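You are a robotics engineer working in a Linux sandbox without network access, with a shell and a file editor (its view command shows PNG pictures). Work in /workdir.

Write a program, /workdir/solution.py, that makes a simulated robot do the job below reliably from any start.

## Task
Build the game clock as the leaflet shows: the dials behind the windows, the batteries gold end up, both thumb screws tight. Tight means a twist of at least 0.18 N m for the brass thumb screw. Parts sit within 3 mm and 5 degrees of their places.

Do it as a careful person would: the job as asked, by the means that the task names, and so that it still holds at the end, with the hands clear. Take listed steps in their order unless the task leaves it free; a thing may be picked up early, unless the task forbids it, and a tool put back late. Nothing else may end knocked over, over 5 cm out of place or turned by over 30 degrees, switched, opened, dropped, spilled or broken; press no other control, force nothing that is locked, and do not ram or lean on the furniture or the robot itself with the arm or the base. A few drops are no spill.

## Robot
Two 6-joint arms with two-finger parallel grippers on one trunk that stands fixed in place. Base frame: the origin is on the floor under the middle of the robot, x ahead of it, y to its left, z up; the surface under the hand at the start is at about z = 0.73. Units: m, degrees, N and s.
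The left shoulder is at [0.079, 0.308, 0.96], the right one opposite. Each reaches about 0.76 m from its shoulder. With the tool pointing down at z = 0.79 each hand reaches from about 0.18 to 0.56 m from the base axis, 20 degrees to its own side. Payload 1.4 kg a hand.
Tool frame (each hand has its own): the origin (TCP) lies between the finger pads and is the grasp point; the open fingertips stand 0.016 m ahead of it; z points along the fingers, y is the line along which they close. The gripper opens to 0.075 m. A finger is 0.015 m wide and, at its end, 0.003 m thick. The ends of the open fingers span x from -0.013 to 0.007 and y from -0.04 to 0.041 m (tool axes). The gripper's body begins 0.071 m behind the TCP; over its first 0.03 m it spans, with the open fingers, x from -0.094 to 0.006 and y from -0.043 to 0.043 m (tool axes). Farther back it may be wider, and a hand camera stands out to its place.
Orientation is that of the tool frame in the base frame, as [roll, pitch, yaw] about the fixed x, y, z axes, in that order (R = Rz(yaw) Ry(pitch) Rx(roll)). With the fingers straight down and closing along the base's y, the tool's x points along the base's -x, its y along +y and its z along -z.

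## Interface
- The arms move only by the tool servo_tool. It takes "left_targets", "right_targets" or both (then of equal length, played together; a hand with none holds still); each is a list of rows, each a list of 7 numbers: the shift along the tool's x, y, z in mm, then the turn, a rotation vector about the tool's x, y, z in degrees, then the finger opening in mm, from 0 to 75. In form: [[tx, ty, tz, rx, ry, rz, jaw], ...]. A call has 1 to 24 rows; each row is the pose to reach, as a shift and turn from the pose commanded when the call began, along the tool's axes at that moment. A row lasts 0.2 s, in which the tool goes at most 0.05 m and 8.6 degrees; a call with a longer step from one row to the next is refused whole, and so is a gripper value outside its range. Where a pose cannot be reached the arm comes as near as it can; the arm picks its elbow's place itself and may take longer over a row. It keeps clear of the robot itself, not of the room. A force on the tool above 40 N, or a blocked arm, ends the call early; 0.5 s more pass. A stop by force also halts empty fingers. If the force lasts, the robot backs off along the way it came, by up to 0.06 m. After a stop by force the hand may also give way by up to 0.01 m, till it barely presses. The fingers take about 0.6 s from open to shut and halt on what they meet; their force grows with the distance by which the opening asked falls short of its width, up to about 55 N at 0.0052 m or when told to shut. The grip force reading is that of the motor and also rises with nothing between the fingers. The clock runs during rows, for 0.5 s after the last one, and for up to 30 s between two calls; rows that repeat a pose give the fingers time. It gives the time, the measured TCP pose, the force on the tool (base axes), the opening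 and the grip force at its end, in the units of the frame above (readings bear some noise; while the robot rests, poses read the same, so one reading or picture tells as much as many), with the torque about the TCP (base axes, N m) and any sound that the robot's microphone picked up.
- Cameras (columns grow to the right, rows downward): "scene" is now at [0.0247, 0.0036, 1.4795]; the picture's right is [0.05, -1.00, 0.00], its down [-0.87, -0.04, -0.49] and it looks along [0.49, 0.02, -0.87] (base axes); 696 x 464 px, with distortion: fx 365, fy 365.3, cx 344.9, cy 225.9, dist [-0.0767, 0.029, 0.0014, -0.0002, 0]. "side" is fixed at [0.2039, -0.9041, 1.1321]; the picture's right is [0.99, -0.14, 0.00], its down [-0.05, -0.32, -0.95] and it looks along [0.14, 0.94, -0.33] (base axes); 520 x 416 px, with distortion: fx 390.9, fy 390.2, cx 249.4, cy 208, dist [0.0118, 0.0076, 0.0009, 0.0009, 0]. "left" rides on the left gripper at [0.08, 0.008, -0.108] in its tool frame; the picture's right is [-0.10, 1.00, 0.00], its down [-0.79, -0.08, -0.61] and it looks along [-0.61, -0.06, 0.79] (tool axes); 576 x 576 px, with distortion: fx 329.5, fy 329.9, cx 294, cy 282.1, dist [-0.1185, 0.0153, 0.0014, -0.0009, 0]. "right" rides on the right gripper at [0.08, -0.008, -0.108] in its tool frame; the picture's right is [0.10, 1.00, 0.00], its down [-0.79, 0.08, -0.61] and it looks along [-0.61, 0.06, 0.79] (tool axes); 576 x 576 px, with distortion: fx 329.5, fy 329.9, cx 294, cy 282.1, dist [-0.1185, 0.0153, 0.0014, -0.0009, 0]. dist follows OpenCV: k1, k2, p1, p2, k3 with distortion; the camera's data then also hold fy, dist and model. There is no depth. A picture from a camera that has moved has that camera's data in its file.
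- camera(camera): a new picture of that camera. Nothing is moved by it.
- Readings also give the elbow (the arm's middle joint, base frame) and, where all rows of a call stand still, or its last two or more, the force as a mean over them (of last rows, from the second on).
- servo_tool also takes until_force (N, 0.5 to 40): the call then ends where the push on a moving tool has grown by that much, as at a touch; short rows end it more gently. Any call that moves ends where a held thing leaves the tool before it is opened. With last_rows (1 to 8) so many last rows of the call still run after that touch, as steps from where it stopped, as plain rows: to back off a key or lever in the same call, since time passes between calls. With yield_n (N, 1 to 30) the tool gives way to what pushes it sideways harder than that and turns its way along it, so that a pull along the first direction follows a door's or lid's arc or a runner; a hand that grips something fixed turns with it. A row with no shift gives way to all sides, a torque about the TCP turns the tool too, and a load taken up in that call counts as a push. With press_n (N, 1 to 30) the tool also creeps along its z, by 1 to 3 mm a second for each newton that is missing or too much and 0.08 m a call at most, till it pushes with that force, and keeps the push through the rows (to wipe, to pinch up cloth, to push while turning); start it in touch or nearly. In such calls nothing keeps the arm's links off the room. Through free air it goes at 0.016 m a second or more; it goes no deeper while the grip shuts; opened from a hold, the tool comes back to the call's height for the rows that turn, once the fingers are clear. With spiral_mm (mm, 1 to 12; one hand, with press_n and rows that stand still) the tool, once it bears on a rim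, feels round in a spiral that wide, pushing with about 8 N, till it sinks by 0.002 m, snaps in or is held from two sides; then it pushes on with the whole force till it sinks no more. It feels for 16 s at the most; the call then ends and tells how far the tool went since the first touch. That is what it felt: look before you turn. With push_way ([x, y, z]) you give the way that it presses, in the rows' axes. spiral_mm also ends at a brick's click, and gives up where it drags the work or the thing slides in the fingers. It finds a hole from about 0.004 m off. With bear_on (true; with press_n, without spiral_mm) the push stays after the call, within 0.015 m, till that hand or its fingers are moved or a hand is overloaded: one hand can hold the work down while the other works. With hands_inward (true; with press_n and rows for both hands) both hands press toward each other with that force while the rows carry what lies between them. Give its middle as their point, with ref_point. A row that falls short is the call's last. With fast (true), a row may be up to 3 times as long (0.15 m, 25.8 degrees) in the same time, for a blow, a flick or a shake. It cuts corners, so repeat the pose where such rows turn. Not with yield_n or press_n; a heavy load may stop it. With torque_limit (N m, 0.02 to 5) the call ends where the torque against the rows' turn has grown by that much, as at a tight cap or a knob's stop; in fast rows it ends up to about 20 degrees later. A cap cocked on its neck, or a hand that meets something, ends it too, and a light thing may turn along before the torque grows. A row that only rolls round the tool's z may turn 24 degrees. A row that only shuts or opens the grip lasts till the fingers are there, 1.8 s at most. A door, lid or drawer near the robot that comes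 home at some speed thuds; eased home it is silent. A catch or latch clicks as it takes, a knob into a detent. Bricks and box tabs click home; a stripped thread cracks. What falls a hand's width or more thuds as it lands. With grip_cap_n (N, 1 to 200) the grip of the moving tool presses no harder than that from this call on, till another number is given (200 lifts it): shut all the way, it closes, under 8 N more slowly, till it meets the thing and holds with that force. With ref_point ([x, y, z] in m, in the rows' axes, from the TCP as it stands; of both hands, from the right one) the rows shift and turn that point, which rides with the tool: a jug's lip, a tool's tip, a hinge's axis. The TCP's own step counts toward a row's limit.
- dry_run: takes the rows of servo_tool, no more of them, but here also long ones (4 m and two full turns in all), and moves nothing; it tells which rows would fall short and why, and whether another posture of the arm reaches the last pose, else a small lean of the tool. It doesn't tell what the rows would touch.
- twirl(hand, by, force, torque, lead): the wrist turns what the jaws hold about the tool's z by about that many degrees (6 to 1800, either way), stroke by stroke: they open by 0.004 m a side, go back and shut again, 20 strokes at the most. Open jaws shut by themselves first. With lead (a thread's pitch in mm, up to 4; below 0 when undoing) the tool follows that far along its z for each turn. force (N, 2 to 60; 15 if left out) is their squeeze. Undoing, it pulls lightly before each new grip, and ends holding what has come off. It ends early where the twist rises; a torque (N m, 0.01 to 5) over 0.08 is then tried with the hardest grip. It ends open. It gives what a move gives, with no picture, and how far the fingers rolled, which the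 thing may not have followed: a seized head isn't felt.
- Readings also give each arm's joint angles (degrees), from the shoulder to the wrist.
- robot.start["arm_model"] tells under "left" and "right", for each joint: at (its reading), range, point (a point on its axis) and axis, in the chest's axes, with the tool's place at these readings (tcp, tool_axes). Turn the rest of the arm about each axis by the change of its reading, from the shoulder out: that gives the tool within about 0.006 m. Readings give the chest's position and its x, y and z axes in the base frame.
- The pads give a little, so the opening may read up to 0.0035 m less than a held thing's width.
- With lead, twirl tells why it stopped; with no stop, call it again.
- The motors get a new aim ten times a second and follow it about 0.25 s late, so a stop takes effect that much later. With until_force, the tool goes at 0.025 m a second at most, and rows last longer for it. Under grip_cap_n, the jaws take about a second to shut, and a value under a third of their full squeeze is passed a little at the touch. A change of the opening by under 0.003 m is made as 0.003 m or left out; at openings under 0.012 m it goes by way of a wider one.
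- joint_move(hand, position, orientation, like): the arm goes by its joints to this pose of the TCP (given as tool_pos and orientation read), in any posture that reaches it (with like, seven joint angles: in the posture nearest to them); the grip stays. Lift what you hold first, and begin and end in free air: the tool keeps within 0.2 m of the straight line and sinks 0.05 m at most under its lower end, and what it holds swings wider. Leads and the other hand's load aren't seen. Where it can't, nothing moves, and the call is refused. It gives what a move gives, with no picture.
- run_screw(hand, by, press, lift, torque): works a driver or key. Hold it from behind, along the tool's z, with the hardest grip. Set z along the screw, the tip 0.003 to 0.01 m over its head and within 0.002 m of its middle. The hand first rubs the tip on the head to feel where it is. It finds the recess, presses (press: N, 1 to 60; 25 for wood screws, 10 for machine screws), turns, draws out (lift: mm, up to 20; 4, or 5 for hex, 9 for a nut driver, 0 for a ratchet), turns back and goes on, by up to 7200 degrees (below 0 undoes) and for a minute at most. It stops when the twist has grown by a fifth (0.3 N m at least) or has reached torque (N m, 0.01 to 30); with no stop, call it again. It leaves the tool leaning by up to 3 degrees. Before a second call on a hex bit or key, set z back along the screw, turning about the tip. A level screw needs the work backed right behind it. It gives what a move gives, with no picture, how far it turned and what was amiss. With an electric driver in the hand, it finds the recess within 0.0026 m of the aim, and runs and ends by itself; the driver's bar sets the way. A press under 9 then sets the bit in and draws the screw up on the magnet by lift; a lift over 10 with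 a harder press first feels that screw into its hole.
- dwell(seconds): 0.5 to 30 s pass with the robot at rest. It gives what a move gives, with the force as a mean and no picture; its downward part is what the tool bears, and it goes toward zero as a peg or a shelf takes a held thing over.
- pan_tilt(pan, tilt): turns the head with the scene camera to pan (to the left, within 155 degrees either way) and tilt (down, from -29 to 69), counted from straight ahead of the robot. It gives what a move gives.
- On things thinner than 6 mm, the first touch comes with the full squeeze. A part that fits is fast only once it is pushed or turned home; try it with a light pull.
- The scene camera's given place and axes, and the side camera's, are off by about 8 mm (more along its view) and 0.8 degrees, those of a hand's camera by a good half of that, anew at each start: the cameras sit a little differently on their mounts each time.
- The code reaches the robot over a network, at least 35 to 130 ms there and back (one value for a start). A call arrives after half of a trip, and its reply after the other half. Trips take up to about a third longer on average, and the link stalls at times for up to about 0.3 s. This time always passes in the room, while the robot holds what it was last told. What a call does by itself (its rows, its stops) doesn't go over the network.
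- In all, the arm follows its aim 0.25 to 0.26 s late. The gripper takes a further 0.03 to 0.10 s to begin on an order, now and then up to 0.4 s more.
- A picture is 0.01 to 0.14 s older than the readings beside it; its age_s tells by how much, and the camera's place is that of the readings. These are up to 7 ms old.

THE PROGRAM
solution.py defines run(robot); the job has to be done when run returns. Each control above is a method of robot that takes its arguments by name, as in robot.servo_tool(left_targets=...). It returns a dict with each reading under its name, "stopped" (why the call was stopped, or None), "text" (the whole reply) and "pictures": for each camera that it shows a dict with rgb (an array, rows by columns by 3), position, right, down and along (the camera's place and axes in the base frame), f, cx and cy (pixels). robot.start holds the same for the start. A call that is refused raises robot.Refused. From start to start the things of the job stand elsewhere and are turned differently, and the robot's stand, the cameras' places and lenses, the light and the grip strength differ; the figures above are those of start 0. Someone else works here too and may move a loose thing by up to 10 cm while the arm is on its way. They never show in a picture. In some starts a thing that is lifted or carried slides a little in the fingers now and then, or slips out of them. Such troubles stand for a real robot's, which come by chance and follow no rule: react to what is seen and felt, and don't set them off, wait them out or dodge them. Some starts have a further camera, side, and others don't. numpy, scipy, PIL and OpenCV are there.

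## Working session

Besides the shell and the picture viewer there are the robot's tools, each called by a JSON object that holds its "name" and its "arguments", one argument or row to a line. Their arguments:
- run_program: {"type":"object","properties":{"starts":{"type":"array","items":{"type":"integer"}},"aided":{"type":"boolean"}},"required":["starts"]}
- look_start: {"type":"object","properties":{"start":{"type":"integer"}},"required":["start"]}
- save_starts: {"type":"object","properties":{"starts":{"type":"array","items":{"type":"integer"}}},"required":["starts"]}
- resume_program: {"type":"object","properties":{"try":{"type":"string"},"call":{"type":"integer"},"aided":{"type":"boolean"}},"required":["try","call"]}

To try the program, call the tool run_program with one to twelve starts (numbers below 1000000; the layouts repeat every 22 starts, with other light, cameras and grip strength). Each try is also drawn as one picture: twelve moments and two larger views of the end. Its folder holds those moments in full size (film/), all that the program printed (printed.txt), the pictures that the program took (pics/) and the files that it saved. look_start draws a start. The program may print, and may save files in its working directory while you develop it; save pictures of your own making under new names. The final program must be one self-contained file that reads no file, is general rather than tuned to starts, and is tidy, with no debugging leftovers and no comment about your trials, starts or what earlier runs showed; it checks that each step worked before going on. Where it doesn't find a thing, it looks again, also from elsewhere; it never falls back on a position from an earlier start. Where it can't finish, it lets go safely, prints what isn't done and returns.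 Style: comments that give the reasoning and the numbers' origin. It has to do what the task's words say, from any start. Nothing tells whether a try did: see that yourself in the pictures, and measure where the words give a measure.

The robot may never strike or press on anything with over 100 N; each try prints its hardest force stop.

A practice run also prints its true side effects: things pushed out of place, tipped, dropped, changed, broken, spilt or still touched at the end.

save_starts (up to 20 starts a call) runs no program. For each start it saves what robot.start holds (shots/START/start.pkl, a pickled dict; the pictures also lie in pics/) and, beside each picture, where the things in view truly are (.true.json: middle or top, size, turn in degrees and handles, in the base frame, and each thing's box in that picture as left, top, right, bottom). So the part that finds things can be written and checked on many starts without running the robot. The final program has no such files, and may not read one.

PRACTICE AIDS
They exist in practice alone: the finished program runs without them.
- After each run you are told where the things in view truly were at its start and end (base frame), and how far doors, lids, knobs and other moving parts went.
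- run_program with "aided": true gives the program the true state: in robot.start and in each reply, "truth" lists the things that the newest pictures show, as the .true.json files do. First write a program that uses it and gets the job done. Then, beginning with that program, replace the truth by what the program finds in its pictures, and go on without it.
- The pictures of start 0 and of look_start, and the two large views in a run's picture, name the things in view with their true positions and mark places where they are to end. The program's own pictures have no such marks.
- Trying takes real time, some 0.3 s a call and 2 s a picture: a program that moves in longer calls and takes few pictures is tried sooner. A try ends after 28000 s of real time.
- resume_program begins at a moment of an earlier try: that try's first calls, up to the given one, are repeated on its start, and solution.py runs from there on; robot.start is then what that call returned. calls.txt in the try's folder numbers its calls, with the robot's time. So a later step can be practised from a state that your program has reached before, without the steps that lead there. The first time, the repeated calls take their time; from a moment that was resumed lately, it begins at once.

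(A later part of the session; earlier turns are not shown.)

{"name": "run_program", "arguments": {
  "starts": [220,224,227,229,222,228,194,208,206,214,193,205]
}}

```text
start 220: the program ran to its end; ended at 374 s after 187 calls; force stops 0; side effects: none; picture: runs/055_start220/film.png
truly, at the start (base frame, m): wooden clock case middle [0.52, -0.025, 0.782], turned -93.0 degrees; clear dial pane middle [0.498, 0.262, 0.778], turned -110.0 degrees; clock movement middle [0.393, 0.336, 0.768], turned -1.0 degrees; blue battery middle [0.491, 0.139, 0.755], turned 164.0 degrees; black clock plunger middle [0.336, 0.451, 0.75], turned -176.0 degrees; clock movement middle [0.55, -0.243, 0.768], turned 63.0 degrees; blue battery middle [0.243, -0.35, 0.755], turned -173.0 degrees; white clock plunger middle [0.35, -0.141, 0.75], turned 53.0 degrees; orange rocker bar middle [0.277, 0.116, 0.734], turned 38.0 degrees; wooden clock top middle [0.661, -0.282, 0.745], turned -98.0 degrees; brass thumb screw middle [0.382, 0.117, 0.739], turned -160.0 degrees; brass thumb screw middle [0.427, -0.243, 0.739], turned -70.0 degrees; small parts holder middle [0.31, -0.33, 0.741], turned -90.0 degrees; small parts holder middle [0.31, 0.27, 0.741], turned -90.0 degrees; pane holder middle [0.498, 0.261, 0.74], turned -110.0 degrees; rocker rest middle [0.345, -0.03, 0.736], turned -90.0 degrees
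truly, at the end (base frame, m): wooden clock case middle [0.44, -0.041, 0.782], turned -75.0 degrees; clear dial pane middle [0.413, -0.048, 0.785], turned 105.0 degrees; clock movement middle [0.419, -0.002, 0.784], turned -75.0 degrees; blue battery middle [0.491, 0.139, 0.755], turned 164.0 degrees; black clock plunger middle [0.336, 0.451, 0.75], turned -176.0 degrees; clock movement middle [0.44, -0.085, 0.784], turned -74.0 degrees; blue battery middle [0.243, -0.35, 0.755], turned -173.0 degrees; white clock plunger middle [0.35, -0.141, 0.75], turned 53.0 degrees; orange rocker bar middle [0.277, 0.116, 0.734], turned 38.0 degrees; wooden clock top middle [0.661, -0.282, 0.745], turned -98.0 degrees; brass thumb screw middle [0.382, 0.117, 0.739], turned -160.0 degrees; brass thumb screw middle [0.427, -0.243, 0.739], turned -70.0 degrees; rocker rest middle [0.345, -0.03, 0.736], turned -90.0 degrees; small parts holder middle [0.31, -0.33, 0.741], turned -90.0 degrees; game clock leaflet middle [0.731, 0.091, 0.863], turned -89.0 degrees; small parts holder middle [0.31, 0.27, 0.741], turned -90.0 degrees

start 224: the program ran to its end; ended at 349 s after 182 calls; force stops 0; side effects: none; picture: runs/055_start224/film.png
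truly, at the start (base frame, m): wooden clock case middle [0.49, 0.108, 0.782], turned -91.0 degrees; clear dial pane middle [0.512, 0.359, 0.778], turned -95.0 degrees; clock movement middle [0.32, 0.229, 0.768], turned -27.0 degrees; blue battery middle [0.249, 0.305, 0.755], turned -123.0 degrees; black clock plunger middle [0.581, 0.224, 0.75], turned -90.0 degrees; clock movement middle [0.589, -0.026, 0.768], turned -131.0 degrees; blue battery middle [0.56, 0.104, 0.755], turned -31.0 degrees; white clock plunger middle [0.401, -0.19, 0.75], turned 169.0 degrees; orange rocker bar middle [0.277, 0.084, 0.734], turned 117.0 degrees; wooden clock top middle [0.509, -0.229, 0.745], turned -90.0 degrees; brass thumb screw middle [0.405, 0.265, 0.739], turned 79.0 degrees; brass thumb screw middle [0.605, -0.164, 0.739], turned -30.0 degrees; rocker rest middle [0.345, 0.07, 0.736], turned -90.0 degrees; small parts holder middle [0.31, -0.23, 0.741], turned -90.0 degrees; small parts holder middle [0.31, 0.37, 0.741], turned -90.0 degrees; pane holder middle [0.513, 0.359, 0.74], turned -95.0 degrees
truly, at the end (base frame, m): wooden clock case middle [0.418, 0.021, 0.782], turned -105.0 degrees; clear dial pane middle [0.39, 0.028, 0.785], turned 75.0 degrees; clock movement middle [0.42, 0.065, 0.784], turned -105.0 degrees; blue battery middle [0.249, 0.305, 0.755], turned -123.0 degrees; black clock plunger middle [0.581, 0.224, 0.75], turned -90.0 degrees; clock movement middle [0.395, -0.018, 0.784], turned -105.0 degrees; blue battery middle [0.56, 0.104, 0.755], turned -31.0 degrees; white clock plunger middle [0.401, -0.19, 0.75], turned 169.0 degrees; orange rocker bar middle [0.277, 0.084, 0.734], turned 117.0 degrees; wooden clock top middle [0.509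, -0.229, 0.745], turned -90.0 degrees; brass thumb screw middle [0.405, 0.265, 0.739], turned 79.0 degrees; brass thumb screw middle [0.605, -0.164, 0.739], turned -30.0 degrees; rocker rest middle [0.345, 0.07, 0.736], turned -90.0 degrees; small parts holder middle [0.31, -0.23, 0.741], turned -90.0 degrees; small parts holder middle [0.31, 0.37, 0.741], turned -90.0 degrees; game clock leaflet middle [0.759, 0.088, 0.863], turned -90.0 degrees

start 227: the program ran to its end; ended at 809 s after 411 calls; force stops 0; side effects: gc pane is still touched; picture: runs/055_start227/film.png
truly, at the start (base frame, m): wooden clock case middle [0.502, -0.073, 0.782], turned 88.0 degrees; clear dial pane middle [0.601, 0.165, 0.778], turned -100.0 degrees; clock movement middle [0.502, 0.143, 0.768], turned -144.0 degrees; blue battery middle [0.5, 0.205, 0.755], turned 158.0 degrees; black clock plunger middle [0.249, 0.252, 0.75], turned 102.0 degrees; clock movement middle [0.417, -0.492, 0.768], turned -155.0 degrees; blue battery middle [0.325, -0.211, 0.755], turned -165.0 degrees; white clock plunger middle [0.553, -0.225, 0.75], turned -8.0 degrees; orange rocker bar middle [0.38, -0.021, 0.744], turned -8.0 degrees; wooden clock top middle [0.558, -0.342, 0.745], turned 17.0 degrees; brass thumb screw middle [0.296, 0.046, 0.739], turned 63.0 degrees; brass thumb screw middle [0.372, -0.261, 0.739], turned -131.0 degrees; rocker rest middle [0.374, 0.028, 0.736], turned -75.0 degrees; small parts holder middle [0.31, -0.38, 0.741], turned -90.0 degrees; small parts holder middle [0.31, 0.22, 0.741], turned -90.0 degrees; pane holder middle [0.601, 0.165, 0.74], turned -100.0 degrees
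truly, at the end (base frame, m): wooden clock case middle [0.381, -0.136, 0.782], turned -179.0 degrees; clear dial pane middle [0.296, 0.357, 0.967], turned 14.0 degrees; clock movement middle [0.502, 0.143, 0.768], turned -144.0 degrees; blue battery middle [0.5, 0.205, 0.755], turned 158.0 degrees; black clock plunger middle [0.249, 0.252, 0.75], turned 102.0 degrees; clock movement middle [0.417, -0.492, 0.768], turned -155.0 degrees; blue battery middle [0.325, -0.211, 0.755], turned -165.0 degrees; white clock plunger middle [0.553, -0.225, 0.75], turned -8.0 degrees; orange rocker bar middle [0.38, -0.021, 0.744], turned -8.0 degrees; wooden clock top middle [0.558, -0.342, 0.745], turned 17.0 degrees; brass thumb screw middle [0.296, 0.046, 0.739], turned 63.0 degrees; brass thumb screw middle [0.372, -0.261, 0.739], turned -131.0 degrees; rocker rest middle [0.374, 0.028, 0.736], turned -75.0 degrees; small parts holder middle [0.31, 0.22, 0.741], turned -90.0 degrees; small parts holder middle [0.31, -0.38, 0.741], turned -90.0 degrees; pane holder middle [0.594, 0.166, 0.74], turned -89.0 degrees
1x the case is not where it was. | 8x the pane does not go in. | 3x the case has moved, or the pane in the fingers. | 1x Giving up on the pane (part 1).

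start 229: the program ran to its end; ended at 459 s after 238 calls; force stops 0; side effects: none; picture: runs/055_start229/film.png
truly, at the start (base frame, m): wooden clock case middle [0.621, 0.017, 0.782], turned -72.0 degrees; clear dial pane middle [0.666, 0.276, 0.778], turned -99.0 degrees; clock movement middle [0.352, 0.2, 0.768], turned 4.0 degrees; blue battery middle [0.469, 0.069, 0.755], turned -21.0 degrees; black clock plunger middle [0.521, 0.443, 0.75], turned -26.0 degrees; clock movement middle [0.328, -0.132, 0.768], turned -90.0 degrees; blue battery middle [0.472, -0.247, 0.755], turned 83.0 degrees; white clock plunger middle [0.659, -0.227, 0.75], turned -143.0 degrees; orange rocker bar middle [0.47, -0.1, 0.734], turned -99.0 degrees; wooden clock top middle [0.572, -0.222, 0.745], turned -88.0 degrees; brass thumb screw middle [0.506, 0.195, 0.739], turned -159.0 degrees; brass thumb screw middle [0.489, -0.348, 0.739], turned 49.0 degrees; small parts holder middle [0.463, 0.412, 0.741], turned -122.0 degrees; small parts holder middle [0.36, -0.28, 0.741], turned -90.0 degrees; rocker rest middle [0.395, 0.02, 0.736], turned -90.0 degrees
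truly, at the end (base frame, m): wooden clock case middle [0.305, 0.04, 0.782], turned -90.0 degrees; clear dial pane middle [0.277, 0.041, 0.785], turned 90.0 degrees; clock movement middle [0.294, 0.084, 0.784], turned -90.0 degrees; blue battery middle [0.469, 0.069, 0.755], turned -21.0 degrees; black clock plunger middle [0.521, 0.443, 0.75], turned -26.0 degrees; clock movement middle [0.295, -0.003, 0.784], turned -90.0 degrees; blue battery middle [0.472, -0.247, 0.755], turned 83.0 degrees; white clock plunger middle [0.659, -0.227, 0.75], turned -143.0 degrees; orange rocker bar middle [0.47, -0.1, 0.734], turned -99.0 degrees; wooden clock top middle [0.572, -0.222, 0.745], turned -88.0 degrees; brass thumb screw middle [0.506, 0.195, 0.739], turned -159.0 degrees; brass thumb screw middle [0.489, -0.348, 0.739], turned 49.0 degrees; rocker rest middle [0.395, 0.02, 0.736], turned -90.0 degrees; small parts holder middle [0.36, -0.28, 0.741], turned -90.0 degrees; small parts holder middle [0.463, 0.412, 0.741], turned -122.0 degrees
1x the left arm was stopped: out of reach. | 1x the pane does not go in. | 1x the right arm was stopped: stopped in row 7 (right hand): the held thing left the | 1x The movement was dropped.

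start 222: the program ran to its end; ended at 400 s after 218 calls; force stops 0; side effects: none; picture: runs/055_start222/film.png
truly, at the start (base frame, m): wooden clock case middle [0.491, -0.005, 0.782], turned 82.0 degrees; clear dial pane middle [0.597, 0.231, 0.778], turned -98.0 degrees; clock movement middle [0.432, 0.211, 0.768], turned 138.0 degrees; blue battery middle [0.411, 0.299, 0.755], turned -49.0 degrees; black clock plunger middle [0.28, 0.056, 0.75], turned -44.0 degrees; clock movement middle [0.594, -0.107, 0.768], turned -137.0 degrees; blue battery middle [0.358, 0.193, 0.755], turned 47.0 degrees; white clock plunger middle [0.429, -0.163, 0.75], turned 105.0 degrees; orange rocker bar middle [0.348, -0.117, 0.734], turned -144.0 degrees; wooden clock top middle [0.502, -0.321, 0.745], turned -92.0 degrees; brass thumb screw middle [0.4, 0.387, 0.739], turned -77.0 degrees; brass thumb screw middle [0.363, -0.334, 0.739], turned -150.0 degrees; small parts holder middle [0.31, -0.28, 0.741], turned -90.0 degrees; rocker rest middle [0.345, 0.02, 0.736], turned -90.0 degrees; small parts holder middle [0.31, 0.32, 0.741], turned -90.0 degrees; pane holder middle [0.598, 0.231, 0.74], turned -98.0 degrees
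truly, at the end (base frame, m): wooden clock case middle [0.337, 0.117, 0.782], turned -180.0 degrees; clear dial pane middle [0.337, 0.145, 0.785], turned -180.0 degrees; clock movement middle [0.38, 0.129, 0.784], turned -180.0 degrees; blue battery middle [0.411, 0.299, 0.755], turned -49.0 degrees; black clock plunger middle [0.28, 0.056, 0.75], turned -44.0 degrees; clock movement middle [0.294, 0.128, 0.784], turned 180.0 degrees; blue battery middle [0.358, 0.193, 0.755], turned 47.0 degrees; white clock plunger middle [0.429, -0.163, 0.75], turned 105.0 degrees; orange rocker bar middle [0.348, -0.117, 0.734], turned -144.0 degrees; wooden clock top middle [0.502, -0.321, 0.745], turned -92.0 degrees; brass thumb screw middle [0.4, 0.387, 0.739], turned -77.0 degrees; brass thumb screw middle [0.363, -0.334, 0.739], turned -150.0 degrees; rocker rest middle [0.345, 0.02, 0.736], turned -90.0 degrees; small parts holder middle [0.31, 0.32, 0.741], turned -90.0 degrees; pane holder middle [0.578, 0.235, 0.74], turned -120.0 degrees; small parts holder middle [0.31, -0.28, 0.741], turned -90.0 degrees

start 228: the program ran to its end; ended at 433 s after 219 calls; force stops 0; side effects: none; picture: runs/055_start228/film.png
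truly, at the start (base frame, m): wooden clock case middle [0.511, 0.194, 0.782], turned 122.0 degrees; clear dial pane middle [0.528, 0.43, 0.778], turned -87.0 degrees; clock movement middle [0.364, 0.641, 0.768], turned 87.0 degrees; blue battery middle [0.215, 0.395, 0.755], turned -110.0 degrees; black clock plunger middle [0.355, 0.554, 0.75], turned 90.0 degrees; clock movement middle [0.478, -0.291, 0.768], turned -49.0 degrees; blue battery middle [0.215, -0.172, 0.755], turned -66.0 degrees; white clock plunger middle [0.433, -0.055, 0.75], turned 79.0 degrees; orange rocker bar middle [0.329, 0.005, 0.734], turned -18.0 degrees; wooden clock top middle [0.522, -0.08, 0.745], turned -84.0 degrees; brass thumb screw middle [0.37, 0.309, 0.739], turned 111.0 degrees; brass thumb screw middle [0.232, -0.106, 0.739], turned 103.0 degrees; rocker rest middle [0.295, 0.17, 0.736], turned -90.0 degrees; small parts holder middle [0.27, -0.16, 0.741], turned -87.0 degrees; small parts holder middle [0.26, 0.47, 0.741], turned -90.0 degrees; pane holder middle [0.529, 0.43, 0.74], turned -87.0 degrees
truly, at the end (base frame, m): wooden clock case middle [0.418, 0.16, 0.782], turned 60.0 degrees; clear dial pane middle [0.443, 0.147, 0.785], turned -120.0 degrees; clock movement middle [0.406, 0.117, 0.784], turned 60.0 degrees; blue battery middle [0.215, 0.395, 0.755], turned -110.0 degrees; black clock plunger middle [0.355, 0.554, 0.75], turned 90.0 degrees; clock movement middle [0.448, 0.193, 0.784], turned 60.0 degrees; blue battery middle [0.215, -0.172, 0.755], turned -66.0 degrees; white clock plunger middle [0.433, -0.055, 0.75], turned 79.0 degrees; orange rocker bar middle [0.329, 0.005, 0.734], turned -18.0 degrees; wooden clock top middle [0.522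, -0.08, 0.745], turned -84.0 degrees; brass thumb screw middle [0.37, 0.309, 0.739], turned 111.0 degrees; brass thumb screw middle [0.231, -0.03, 0.739], turned 111.0 degrees; rocker rest middle [0.295, 0.17, 0.736], turned -90.0 degrees; game clock leaflet middle [0.712, 0.245, 0.863], turned -89.0 degrees; pane holder middle [0.529, 0.43, 0.74], turned -87.0 degrees; small parts holder middle [0.26, 0.47, 0.741], turned -90.0 degrees

start 194: the program ran to its end; ended at 517 s after 258 calls; force stops 0; side effects: none; picture: runs/055_start194/film.png
truly, at the start (base frame, m): wooden clock case middle [0.556, -0.051, 0.782], turned 83.0 degrees; clear dial pane middle [0.538, 0.205, 0.778], turned -80.0 degrees; clock movement middle [0.72, -0.04, 0.768], turned -138.0 degrees; blue battery middle [0.466, 0.263, 0.755], turned -26.0 degrees; black clock plunger middle [0.423, 0.334, 0.75], turned 18.0 degrees; clock movement middle [0.489, -0.229, 0.768], turned 90.0 degrees; blue battery middle [0.366, -0.144, 0.755], turned 57.0 degrees; white clock plunger middle [0.463, -0.598, 0.75], turned 25.0 degrees; orange rocker bar middle [0.417, 0.064, 0.734], turned -12.0 degrees; wooden clock top middle [0.631, -0.322, 0.745], turned -86.0 degrees; brass thumb screw middle [0.348, 0.243, 0.739], turned 61.0 degrees; brass thumb screw middle [0.457, -0.365, 0.742], turned 92.0 degrees; small parts holder middle [0.41, 0.22, 0.741], turned -90.0 degrees; rocker rest middle [0.445, -0.08, 0.736], turned -90.0 degrees; pane holder middle [0.539, 0.206, 0.74], turned -80.0 degrees; small parts holder middle [0.41, -0.38, 0.741], turned -90.0 degrees
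truly, at the end (base frame, m): wooden clock case middle [0.358, -0.12, 0.782], turned 90.0 degrees; clear dial pane middle [0.386, -0.12, 0.785], turned -90.0 degrees; clock movement middle [0.369, -0.077, 0.784], turned 90.0 degrees; blue battery middle [0.466, 0.263, 0.755], turned -26.0 degrees; black clock plunger middle [0.423, 0.334, 0.75], turned 18.0 degrees; clock movement middle [0.369, -0.163, 0.784], turned 90.0 degrees; blue battery middle [0.542, -0.383, 0.755], turned -7.0 degrees; white clock plunger middle [0.463, -0.598, 0.75], turned 25.0 degrees; orange rocker bar middle [0.417, 0.064, 0.734], turned -12.0 degrees; wooden clock top middle [0.631, -0.322, 0.745], turned -86.0 degrees; brass thumb screw middle [0.348, 0.243, 0.739], turned 61.0 degrees; brass thumb screw middle [0.468, -0.314, 0.743], turned 75.0 degrees; rocker rest middle [0.445, -0.08, 0.736], turned -90.0 degrees; small parts holder middle [0.41, 0.22, 0.741], turned -90.0 degrees; pane holder middle [0.539, 0.206, 0.74], turned -80.0 degrees; small parts holder middle [0.41, -0.38, 0.741], turned -90.0 degrees

start 208: the program ran to its end; ended at 431 s after 204 calls; force stops 0; side effects: none; picture: runs/055_start208/film.png
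truly, at the start (base frame, m): wooden clock case middle [0.553, -0.079, 0.782], turned -101.0 degrees; clear dial pane middle [0.552, 0.215, 0.778], turned -86.0 degrees; clock movement middle [0.46, 0.247, 0.768], turned -37.0 degrees; blue battery middle [0.449, 0.32, 0.755], turned 82.0 degrees; black clock plunger middle [0.257, -0.156, 0.75], turned -70.0 degrees; clock movement middle [0.624, -0.325, 0.768], turned 0.0 degrees; blue battery middle [0.339, -0.185, 0.755], turned 167.0 degrees; white clock plunger middle [0.316, -0.268, 0.75], turned 30.0 degrees; orange rocker bar middle [0.455, 0.084, 0.734], turned 71.0 degrees; wooden clock top middle [0.496, -0.326, 0.745], turned -93.0 degrees; brass thumb screw middle [0.427, -0.025, 0.739], turned 18.0 degrees; brass thumb screw middle [0.417, -0.331, 0.739], turned 4.0 degrees; small parts holder middle [0.31, 0.22, 0.741], turned -90.0 degrees; rocker rest middle [0.345, -0.08, 0.736], turned -90.0 degrees; small parts holder middle [0.31, -0.38, 0.741], turned -90.0 degrees; pane holder middle [0.553, 0.215, 0.74], turned -86.0 degrees
truly, at the end (base frame, m): wooden clock case middle [0.265, -0.002, 0.782], turned 91.0 degrees; clear dial pane middle [0.293, -0.002, 0.785], turned -89.0 degrees; clock movement middle [0.274, 0.04, 0.784], turned 91.0 degrees; blue battery middle [0.449, 0.32, 0.755], turned 82.0 degrees; black clock plunger middle [0.27, -0.213, 0.74], turned -68.0 degrees; clock movement middle [0.275, -0.045, 0.784], turned 91.0 degrees; blue battery middle [0.339, -0.185, 0.755], turned 167.0 degrees; white clock plunger middle [0.316, -0.268, 0.75], turned 30.0 degrees; orange rocker bar middle [0.455, 0.084, 0.734], turned 71.0 degrees; wooden clock top middle [0.496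, -0.326, 0.745], turned -93.0 degrees; brass thumb screw middle [0.427, -0.025, 0.739], turned 18.0 degrees; brass thumb screw middle [0.417, -0.331, 0.739], turned 4.0 degrees; small parts holder middle [0.31, 0.22, 0.741], turned -90.0 degrees; rocker rest middle [0.345, -0.08, 0.736], turned -90.0 degrees; pane holder middle [0.551, 0.215, 0.74], turned -85.0 degrees; small parts holder middle [0.31, -0.38, 0.741], turned -90.0 degrees
1x the black plunger lies otherwise than it seemed.

start 206: the program ran to its end; ended at 455 s after 218 calls; force stops 0; side effects: none; picture: runs/055_start206/film.png
truly, at the start (base frame, m): wooden clock case middle [0.511, 0.194, 0.782], turned 122.0 degrees; clear dial pane middle [0.528, 0.43, 0.778], turned -87.0 degrees; clock movement middle [0.364, 0.641, 0.768], turned 87.0 degrees; blue battery middle [0.215, 0.395, 0.755], turned -110.0 degrees; black clock plunger middle [0.355, 0.554, 0.75], turned 90.0 degrees; clock movement middle [0.478, -0.291, 0.768], turned -49.0 degrees; blue battery middle [0.215, -0.172, 0.755], turned -66.0 degrees; white clock plunger middle [0.433, -0.055, 0.75], turned 79.0 degrees; orange rocker bar middle [0.329, 0.005, 0.734], turned -18.0 degrees; wooden clock top middle [0.522, -0.08, 0.745], turned -84.0 degrees; brass thumb screw middle [0.37, 0.309, 0.739], turned 111.0 degrees; brass thumb screw middle [0.232, -0.106, 0.739], turned 103.0 degrees; rocker rest middle [0.295, 0.17, 0.736], turned -90.0 degrees; small parts holder middle [0.27, -0.16, 0.741], turned -87.0 degrees; small parts holder middle [0.26, 0.47, 0.741], turned -90.0 degrees; pane holder middle [0.529, 0.43, 0.74], turned -87.0 degrees
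truly, at the end (base frame, m): wooden clock case middle [0.415, 0.162, 0.782], turned 60.0 degrees; clear dial pane middle [0.439, 0.147, 0.785], turned -121.0 degrees; clock movement middle [0.402, 0.12, 0.784], turned 60.0 degrees; blue battery middle [0.215, 0.395, 0.755], turned -110.0 degrees; black clock plunger middle [0.355, 0.554, 0.75], turned 90.0 degrees; clock movement middle [0.445, 0.194, 0.784], turned 59.0 degrees; blue battery middle [0.215, -0.172, 0.755], turned -66.0 degrees; white clock plunger middle [0.433, -0.055, 0.75], turned 79.0 degrees; orange rocker bar middle [0.329, 0.005, 0.734], turned -18.0 degrees; wooden clock top middle [0.522, -0.08, 0.745], turned -84.0 degrees; brass thumb screw middle [0.37, 0.309, 0.739], turned 111.0 degrees; brass thumb screw middle [0.231, -0.017, 0.739], turned 115.0 degrees; rocker rest middle [0.295, 0.17, 0.736], turned -90.0 degrees; game clock leaflet middle [0.712, 0.245, 0.863], turned -89.0 degrees; pane holder middle [0.529, 0.43, 0.74], turned -87.0 degrees; small parts holder middle [0.26, 0.47, 0.741], turned -90.0 degrees

start 214: the program ran to its end; ended at 460 s after 244 calls; force stops 0; side effects: none; picture: runs/055_start214/film.png
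truly, at the start (base frame, m): wooden clock case middle [0.635, 0.153, 0.782], turned -177.0 degrees; clear dial pane middle [0.587, 0.442, 0.778], turned -94.0 degrees; clock movement middle [0.368, 0.264, 0.768], turned -79.0 degrees; blue battery middle [0.567, 0.313, 0.755], turned 42.0 degrees; black clock plunger middle [0.371, 0.625, 0.75], turned 81.0 degrees; clock movement middle [0.475, 0.016, 0.768], turned -86.0 degrees; blue battery middle [0.393, -0.209, 0.755], turned 171.0 degrees; white clock plunger middle [0.468, -0.145, 0.75], turned -76.0 degrees; orange rocker bar middle [0.505, 0.283, 0.734], turned 98.0 degrees; wooden clock top middle [0.624, -0.051, 0.745], turned -60.0 degrees; brass thumb screw middle [0.462, 0.606, 0.739], turned 86.0 degrees; brass thumb screw middle [0.488, -0.08, 0.739], turned 10.0 degrees; small parts holder middle [0.41, -0.08, 0.741], turned -90.0 degrees; small parts holder middle [0.41, 0.52, 0.741], turned -90.0 degrees; rocker rest middle [0.445, 0.22, 0.736], turned -90.0 degrees; pane holder middle [0.588, 0.442, 0.74], turned -94.0 degrees
truly, at the end (base frame, m): wooden clock case middle [0.368, 0.159, 0.782], turned -90.0 degrees; clear dial pane middle [0.34, 0.158, 0.785], turned 90.0 degrees; clock movement middle [0.357, 0.202, 0.784], turned -90.0 degrees; blue battery middle [0.567, 0.313, 0.755], turned 42.0 degrees; black clock plunger middle [0.371, 0.625, 0.75], turned 81.0 degrees; clock movement middle [0.357, 0.116, 0.784], turned -90.0 degrees; blue battery middle [0.393, -0.209, 0.755], turned 171.0 degrees; white clock plunger middle [0.468, -0.145, 0.75], turned -76.0 degrees; orange rocker bar middle [0.505, 0.283, 0.734], turned 98.0 degrees; wooden clock top middle [0.624,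 -0.051, 0.745], turned -60.0 degrees; brass thumb screw middle [0.462, 0.606, 0.739], turned 86.0 degrees; brass thumb screw middle [0.488, -0.08, 0.739], turned 10.0 degrees; rocker rest middle [0.445, 0.22, 0.736], turned -90.0 degrees; small parts holder middle [0.41, -0.08, 0.741], turned -90.0 degrees; pane holder middle [0.587, 0.442, 0.74], turned -94.0 degrees; small parts holder middle [0.41, 0.52, 0.741], turned -90.0 degrees
1x the left arm was stopped: out of reach. | 1x the hand does not get down to the pane. | 2x the case has moved, or the pane in the fingers.

start 193: the program ran to its end; ended at 384 s after 199 calls; force stops 0; side effects: none; picture: runs/055_start193/film.png
truly, at the start (base frame, m): wooden clock case middle [0.522, -0.059, 0.782], turned -82.0 degrees; clear dial pane middle [0.601, 0.211, 0.778], turned -117.0 degrees; clock movement middle [0.486, 0.175, 0.768], turned 131.0 degrees; blue battery middle [0.471, 0.388, 0.755], turned 146.0 degrees; black clock plunger middle [0.336, 0.423, 0.75], turned 140.0 degrees; clock movement middle [0.615, -0.223, 0.768], turned 14.0 degrees; blue battery middle [0.423, -0.365, 0.755], turned 25.0 degrees; white clock plunger middle [0.443, -0.227, 0.75], turned 120.0 degrees; orange rocker bar middle [0.641, -0.113, 0.734], turned 86.0 degrees; wooden clock top middle [0.569, -0.354, 0.745], turned -169.0 degrees; brass thumb screw middle [0.412, 0.109, 0.739], turned 156.0 degrees; brass thumb screw middle [0.447, -0.449, 0.739], turned 41.0 degrees; small parts holder middle [0.36, -0.33, 0.741], turned -90.0 degrees; small parts holder middle [0.36, 0.27, 0.741], turned -90.0 degrees; rocker rest middle [0.395, -0.03, 0.736], turned -90.0 degrees
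truly, at the end (base frame, m): wooden clock case middle [0.328, -0.034, 0.782], turned 90.0 degrees; clear dial pane middle [0.356, -0.034, 0.785], turned 90.0 degrees; clock movement middle [0.339, -0.077, 0.784], turned 90.0 degrees; blue battery middle [0.471, 0.388, 0.755], turned 146.0 degrees; black clock plunger middle [0.336, 0.423, 0.75], turned 140.0 degrees; clock movement middle [0.338, 0.01, 0.784], turned 91.0 degrees; blue battery middle [0.423, -0.365, 0.755], turned 25.0 degrees; white clock plunger middle [0.443, -0.227, 0.75], turned 120.0 degrees; orange rocker bar middle [0.641, -0.113, 0.734], turned 86.0 degrees; wooden clock top middle [0.569, -0.354, 0.745], turned -169.0 degrees; brass thumb screw middle [0.412, 0.109, 0.739], turned 156.0 degrees; brass thumb screw middle [0.447, -0.449, 0.739], turned 41.0 degrees; rocker rest middle [0.395, -0.03, 0.736], turned -90.0 degrees; small parts holder middle [0.36, 0.27, 0.741], turned -90.0 degrees; small parts holder middle [0.36, -0.33, 0.741], turned -90.0 degrees; pane holder middle [0.601, 0.211, 0.74], turned -117.0 degrees

start 205: the program ran to its end; ended at 405 s after 208 calls; force stops 0; side effects: none; picture: runs/055_start205/film.png
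truly, at the start (base frame, m): wooden clock case middle [0.502, -0.073, 0.782], turned 88.0 degrees; clear dial pane middle [0.601, 0.165, 0.778], turned -100.0 degrees; clock movement middle [0.502, 0.143, 0.768], turned -144.0 degrees; blue battery middle [0.5, 0.205, 0.755], turned 158.0 degrees; black clock plunger middle [0.249, 0.252, 0.75], turned 102.0 degrees; clock movement middle [0.417, -0.492, 0.768], turned -155.0 degrees; blue battery middle [0.325, -0.211, 0.755], turned -165.0 degrees; white clock plunger middle [0.553, -0.225, 0.75], turned -8.0 degrees; orange rocker bar middle [0.38, -0.021, 0.744], turned -8.0 degrees; wooden clock top middle [0.558, -0.342, 0.745], turned 17.0 degrees; brass thumb screw middle [0.296, 0.046, 0.739], turned 63.0 degrees; brass thumb screw middle [0.372, -0.261, 0.739], turned -131.0 degrees; rocker rest middle [0.374, 0.028, 0.736], turned -75.0 degrees; small parts holder middle [0.31, 0.22, 0.741], turned -90.0 degrees; small parts holder middle [0.31, -0.38, 0.741], turned -90.0 degrees; pane holder middle [0.601, 0.165, 0.74], turned -100.0 degrees
truly, at the end (base frame, m): wooden clock case middle [0.36, -0.14, 0.782], turned 150.0 degrees; clear dial pane middle [0.375, -0.115, 0.785], turned -30.0 degrees; clock movement middle [0.329, -0.109, 0.784], turned 150.0 degrees; blue battery middle [0.5, 0.205, 0.755], turned 158.0 degrees; black clock plunger middle [0.249, 0.252, 0.75], turned 102.0 degrees; clock movement middle [0.403, -0.151, 0.784], turned 150.0 degrees; blue battery middle [0.325, -0.211, 0.755], turned -165.0 degrees; white clock plunger middle [0.553, -0.225, 0.75], turned -8.0 degrees; orange rocker bar middle [0.38, -0.021, 0.744], turned -8.0 degrees; wooden clock top middle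 [0.558, -0.342, 0.745], turned 17.0 degrees; brass thumb screw middle [0.296, 0.046, 0.739], turned 63.0 degrees; brass thumb screw middle [0.372, -0.261, 0.739], turned -131.0 degrees; rocker rest middle [0.374, 0.028, 0.736], turned -75.0 degrees; small parts holder middle [0.31, -0.38, 0.741], turned -90.0 degrees; small parts holder middle [0.31, 0.22, 0.741], turned -90.0 degrees; pane holder middle [0.594, 0.166, 0.74], turned -89.0 degrees
1x the case is not where it was.
```

```bash
cd /workdir; awk '/== the pane/{f=1} f{print; n++} n>130{exit}' runs/055_start227/log.txt | cut -c1-130
```

```text
== the pane (part 1) | call 95 look 24 t 219 cpu 66
pane left cost 4.5 0 tilt 50/50 skew 11 t 122.7
  look 0 False True [0.1, 0.0, -0.1, 0.0, 0.0, -0.0]
  look 1 False True [0.1, 0.0, -0.1, 0.0, 0.0, -0.0]
  look 2 False False [0.1, -0.1, -0.2, -0.0, 0.0, -0.0]
  miss [2.2, -2.9, 1.4, 0.3, 0.2, -0.5]
  miss [-2.8, 1.8, -1.7, -0.0, 0.0, -0.0]
  miss [-0.5, 0.6, -0.7, 0.0, 0.0, 0.1]
  width 2.3 of 3.0, 55 N
  hold False False case False [0.0, 0.0, 0.0, -0.0, -0.0, 0.0]
  hold False False case False [0.0, 0.0, 0.0, -0.0, -0.0, 0.0]
  hold False False case True [0.0, 0.0, 0.0, -0.0, -0.0, 0.0]
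  hold False False case False [0.0, 0.0, 0.0, -0.0, -0.0, 0.0]
Trouble: the case is not where it was.
== the pane (part 1) | call 132 look 32 t 284 cpu 74
pane left cost 3.2 0 tilt 14/50 skew 0 t 279.4
  hold True False case False [-5.2, 1.1, 5.7, 0.3, 2.0, 0.6]
  hold False False case True [-5.2, 1.1, 5.7, 0.3, 2.0, 0.6]
  hold False False case False [-5.2, 1.1, 5.7, 0.3, 2.0, 0.6]
  thread [3.4, -7.1, 102.9, -2.1, -4.7, 0.5]
  thread [4.5, -7.3, 91.5, -2.3, -5.1, 0.5]
  thread [-2.2, -7.6, 92.2, -2.2, -5.4, 0.6]
  thread [-5.5, -7.9, 83.0, -2.0, -0.4, 0.6]
  thread [-2.4, -8.3, 84.2, -0.9, 0.0, 0.2]
  peck 0 mouth 92.0 drop 23.4 [-1.5, -8.7, 68.5, -0.7, 0.1, 0.1]
  peck 1 mouth 92.0 drop 23.4 [-0.9, -9.0, 52.2, -0.9, -0.0, 0.1]
  peck 2 mouth 92.0 drop 23.4 [0.5, -9.6, 35.8, -1.2, -0.3, 0.2]
  peck 3 mouth 92.0 drop 23.4 [-1.9, -10.0, 31.9, -1.1, 0.5, 0.4]
  peck 4 mouth 92.0 drop 23.4 [-3.4, -10.8, 31.8, -1.1, 0.8, 0.6]
  peck 5 mouth 92.0 drop 23.4 [-0.8, -9.5, 32.3, -1.1, 0.3, 0.5]
  hold False False case False [-5.2, 1.1, 5.7, 0.3, 2.0, 0.6]
  peck 6 mouth 92.0 drop 23.4 [-0.3, -10.6, 32.6, -1.4, 0.0, 0.5]
  hold True False case False [0.8, -0.8, -0.4, -0.3, -1.1, -0.2]
  depth [6.2, -12.6, 26.7, -2.1, -3.1, -0.4]
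Trouble: the pane does not go in.
== the pane (part 1) | call 165 look 38 t 348 cpu 80
pane left cost 4.5 0 tilt 12/50 skew 0 t 343.2
  hold False False case False [0.8, -0.8, -0.4, -0.3, -1.1, -0.2]
  hold False False case True [0.8, -0.8, -0.4, -0.3, -1.1, -0.2]
  hold False False case False [0.8, -0.8, -0.4, -0.3, -1.1, -0.2]
  thread [5.8, 5.1, 101.0, -0.2, -2.8, -0.1]
  thread [4.6, 3.1, 90.3, -0.2, -2.9, -0.0]
  thread [3.1, 2.2, 88.8, -0.8, -3.9, -0.5]
  thread [2.6, -0.7, 81.7, -1.0, -1.6, -0.3]
  thread [3.1, -0.9, 83.9, -0.0, -0.7, -0.5]
  peck 0 mouth 92.0 drop 23.4 [3.3, -0.7, 71.9, 0.6, -0.4, -0.2]
  peck 1 mouth 92.0 drop 23.4 [2.6, 0.5, 68.1, 0.8, 0.2, -0.2]
  peck 2 mouth 92.0 drop 23.4 [2.0, 0.3, 67.2, 0.7, 0.5, -0.2]
  peck 3 mouth 92.0 drop 23.4 [2.2, -1.8, 67.5, 0.4, 0.3, -0.0]
  hold False False case False [0.8, -0.8, -0.4, -0.3, -1.1, -0.2]
  peck 4 mouth 92.0 drop 23.4 [3.2, -1.2, 66.0, 0.4, 0.3, -0.1]
  hold False False case False [0.8, -0.8, -0.4, -0.3, -1.1, -0.2]
  peck 5 mouth 92.0 drop 23.4 [4.1, -2.3, 65.3, 0.2, 0.1, 0.1]
  peck 6 mouth 92.0 drop 23.4 [3.3, -3.0, 65.0, -0.0, 0.1, 0.1]
  peck 7 mouth 92.0 drop 23.4 [4.3, -2.9, 64.8, -0.1, -0.1, -0.2]
  hold True False case False [-0.8, 0.0, -3.7, -0.3, 1.3, 0.2]
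  peck 8 mouth 92.0 drop 23.4 [1.0, -4.9, 60.6, -0.7, 0.6, 0.7]
  peck 9 mouth 92.0 drop 23.4 [1.4, -4.2, 59.2, -0.5, 0.4, 0.7]
  peck 10 mouth 92.0 drop 23.4 [4.0, -2.5, 50.9, -0.7, 0.2, 0.8]
  peck 11 mouth 92.0 drop 23.4 [3.3, -2.9, 41.0, -0.8, 0.4, 0.7]
  peck 12 mouth 92.0 drop 23.4 [2.8, -2.9, 30.2, -0.8, 0.5, 0.7]
  peck 13 mouth 92.0 drop 23.4 [2.9, -2.9, 28.5, -0.7, 0.6, 0.6]
  peck 14 mouth 92.0 drop 23.4 [2.7, -2.8, 27.8, -0.6, 0.5, 0.7]
  hold False True case False [-0.8, 0.0, -3.7, -0.3, 1.3, 0.2]
  peck 15 mouth 92.0 drop 23.4 [2.9, -3.2, 25.4, -0.8, 0.4, 0.7]
  hold True True case False [5.9, -0.1, -3.3, -0.1, -2.7, 0.1]
  depth [9.7, -3.5, 25.8, -0.6, -3.6, 0.5]
Trouble: the pane does not go in.
== the pane (part 1) | call 210 look 47 t 432 cpu 89
pane left cost 6.0 0 tilt 11/50 skew 0 t 427.4
  hold False False case False [5.9, -0.1, -3.3, -0.1, -2.7, 0.1]
  hold False False case True [5.9, -0.1, -3.3, -0.1, -2.7, 0.1]
  hold False False case False [5.9, -0.1, -3.3, -0.1, -2.7, 0.1]
  thread [5.2, 5.7, 105.4, -0.0, -4.6, -0.2]
  thread [4.3, 2.3, 92.6, -0.2, -5.0, 0.1]
  thread [-4.6, 4.6, 94.6, 0.1, -4.6, 0.3]
  thread [-6.1, 2.3, 86.3, 0.2, -0.0, 0.5]
  thread [-1.8, -0.9, 86.7, 0.3, 0.1, 0.1]
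  peck 0 mouth 92.0 drop 23.4 [-6.6, 2.6, 82.7, 0.9, 1.8, 0.0]
  peck 1 mouth 92.0 drop 23.4 [-7.9, 4.7, 81.8, 1.5, 2.2, 0.2]
  peck 2 mouth 92.0 drop 23.4 [-5.8, 2.0, 83.2, 1.1, 1.5, 0.5]
  hold False False case False [5.9, -0.1, -3.3, -0.1, -2.7, 0.1]
  peck 3 mouth 92.0 drop 23.4 [-6.3, 0.9, 83.6, 1.0, 1.7, 0.5]
  peck 4 mouth 92.0 drop 23.4 [-2.5, 1.0, 84.0, 1.4, 1.0, 0.3]
  peck 5 mouth 92.0 drop 23.4 [-2.5, 0.3, 83.9, 1.3, 1.0, 0.2]
  peck 6 mouth 92.0 drop 23.4 [-2.7, 0.2, 83.6, 1.2, 1.3, 0.0]
  hold False False case False [5.9, -0.1, -3.3, -0.1, -2.7, 0.1]
  peck 7 mouth 92.0 drop 23.4 [-0.2, -0.0, 84.1, 1.5, 0.9, 0.3]
  peck 8 mouth 92.0 drop 23.4 [0.1, -0.5, 84.3, 1.5, 0.7, 0.2]
  peck 9 mouth 92.0 drop 23.4 [0.9, -0.8, 84.5, 1.4, 0.5, 0.4]
  peck 10 mouth 92.0 drop 23.4 [-0.3, -0.3, 84.1, 1.3, 0.6, -0.2]
  hold False False case False [5.9, -0.1, -3.3, -0.1, -2.7, 0.1]
  peck 11 mouth 92.0 drop 23.4 [-2.4, 0.3, 84.3, 1.5, 1.1, -0.1]
  peck 12 mouth 92.0 drop 23.4 [-1.5, 0.4, 84.3, 1.5, 0.9, -0.3]
  peck 13 mouth 92.0 drop 23.4 [-4.2, 0.5, 84.0, 1.8, 1.4, -0.3]
Trouble: the pane does not go in.
== the pane (part 1) | call 251 look 54 t 508 cpu 95
pane left cost 7.4 0 tilt 11/50 skew 0 t 503.4
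  hold False False case False [5.9, -0.1, -3.3, -0.1, -2.7, 0.1]
  hold False False case True [5.9, -0.1, -3.3, -0.1, -2.7, 0.1]
  hold False False case False [5.9, -0.1, -3.3, -0.1, -2.7, 0.1]
  thread [6.0, -7.8, 98.8, -2.7, -3.0, -0.2]
  thread [5.7, -8.7, 91.0, -2.4, -3.5, 0.2]
  thread [-1.3, -8.0, 89.4, -2.4, -3.8, 0.1]
  thread [-4.0, -9.1, 84.1, -2.2, -0.7, 0.2]
  thread [-2.5, -9.1, 84.7, -1.2, -0.2, 0.0]
  peck 0 mouth 92.0 drop 23.4 [-0.3, -9.3, 67.9, -0.9, -0.3, 0.1]
  peck 1 mouth 92.0 drop 23.4 [0.0, -9.8, 52.1, -1.1, -0.4, -0.1]
  peck 2 mouth 92.0 drop 23.4 [0.8, -10.1, 36.2, -1.2, -0.5, -0.0]
  peck 3 mouth 92.0 drop 23.4 [0.6, -10.4, 20.8, -1.4, -0.1, 0.0]
  hold True False case False [2.9, -0.9, 1.0, -0.4, -1.8, -0.3]
  depth [-2.1, -11.9, 25.1, -1.9, 0.8, -0.4]
Trouble: the pane does not go in.
== the pane (part 1) | call 280 look 59 t 564 cpu 100
pane left cost 8.8 0 tilt 12/50 skew 0 t 558.9
  hold False False case False [2.9, -0.9, 1.0, -0.4, -1.8, -0.3]
  hold False False case True [2.9, -0.9, 1.0, -0.4, -1.8, -0.3]
  hold False False case False [2.9, -0.9, 1.0, -0.4, -1.8, -0.3]
  thread [7.9, -7.2, 100.8, -2.7, -5.5, -0.1]
  thread [6.9, -9.8, 89.7, -2.7, -5.9, -0.0]
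  thread [-0.1, -7.9, 91.2, -2.5, -5.9, -0.1]
  thread [-3.7, -10.2, 83.7, -2.4, -0.6, 0.4]
  thread [-1.7, -10.2, 83.2, -1.4, -0.1, 0.1]
  peck 0 mouth 92.0 drop 23.4 [0.8, -10.1, 67.6, -1.2, -0.4, -0.2]
  peck 1 mouth 92.0 drop 23.4 [2.9, -10.6, 51.8, -1.3, -0.8, -0.3]
  peck 2 mouth 92.0 drop 23.4 [2.8, -10.6, 35.6, -1.3, -0.5, 0.0]
  peck 3 mouth 92.0 drop 23.4 [1.6, -11.4, 25.7, -1.3, -0.3, 0.1]
  peck 4 mouth 92.0 drop 23.4 [0.2, -12.2, 25.8, -1.2, -0.2, 0.2]
  peck 5 mouth 92.0 drop 23.4 [1.5, -10.8, 25.9, -1.3, -0.2, -0.0]
  hold False False case False [2.9, -0.9, 1.0, -0.4, -1.8, -0.3]
  peck 6 mouth 92.0 drop 23.4 [0.4, -13.2, 25.8, -1.6, -0.5, 0.2]
```

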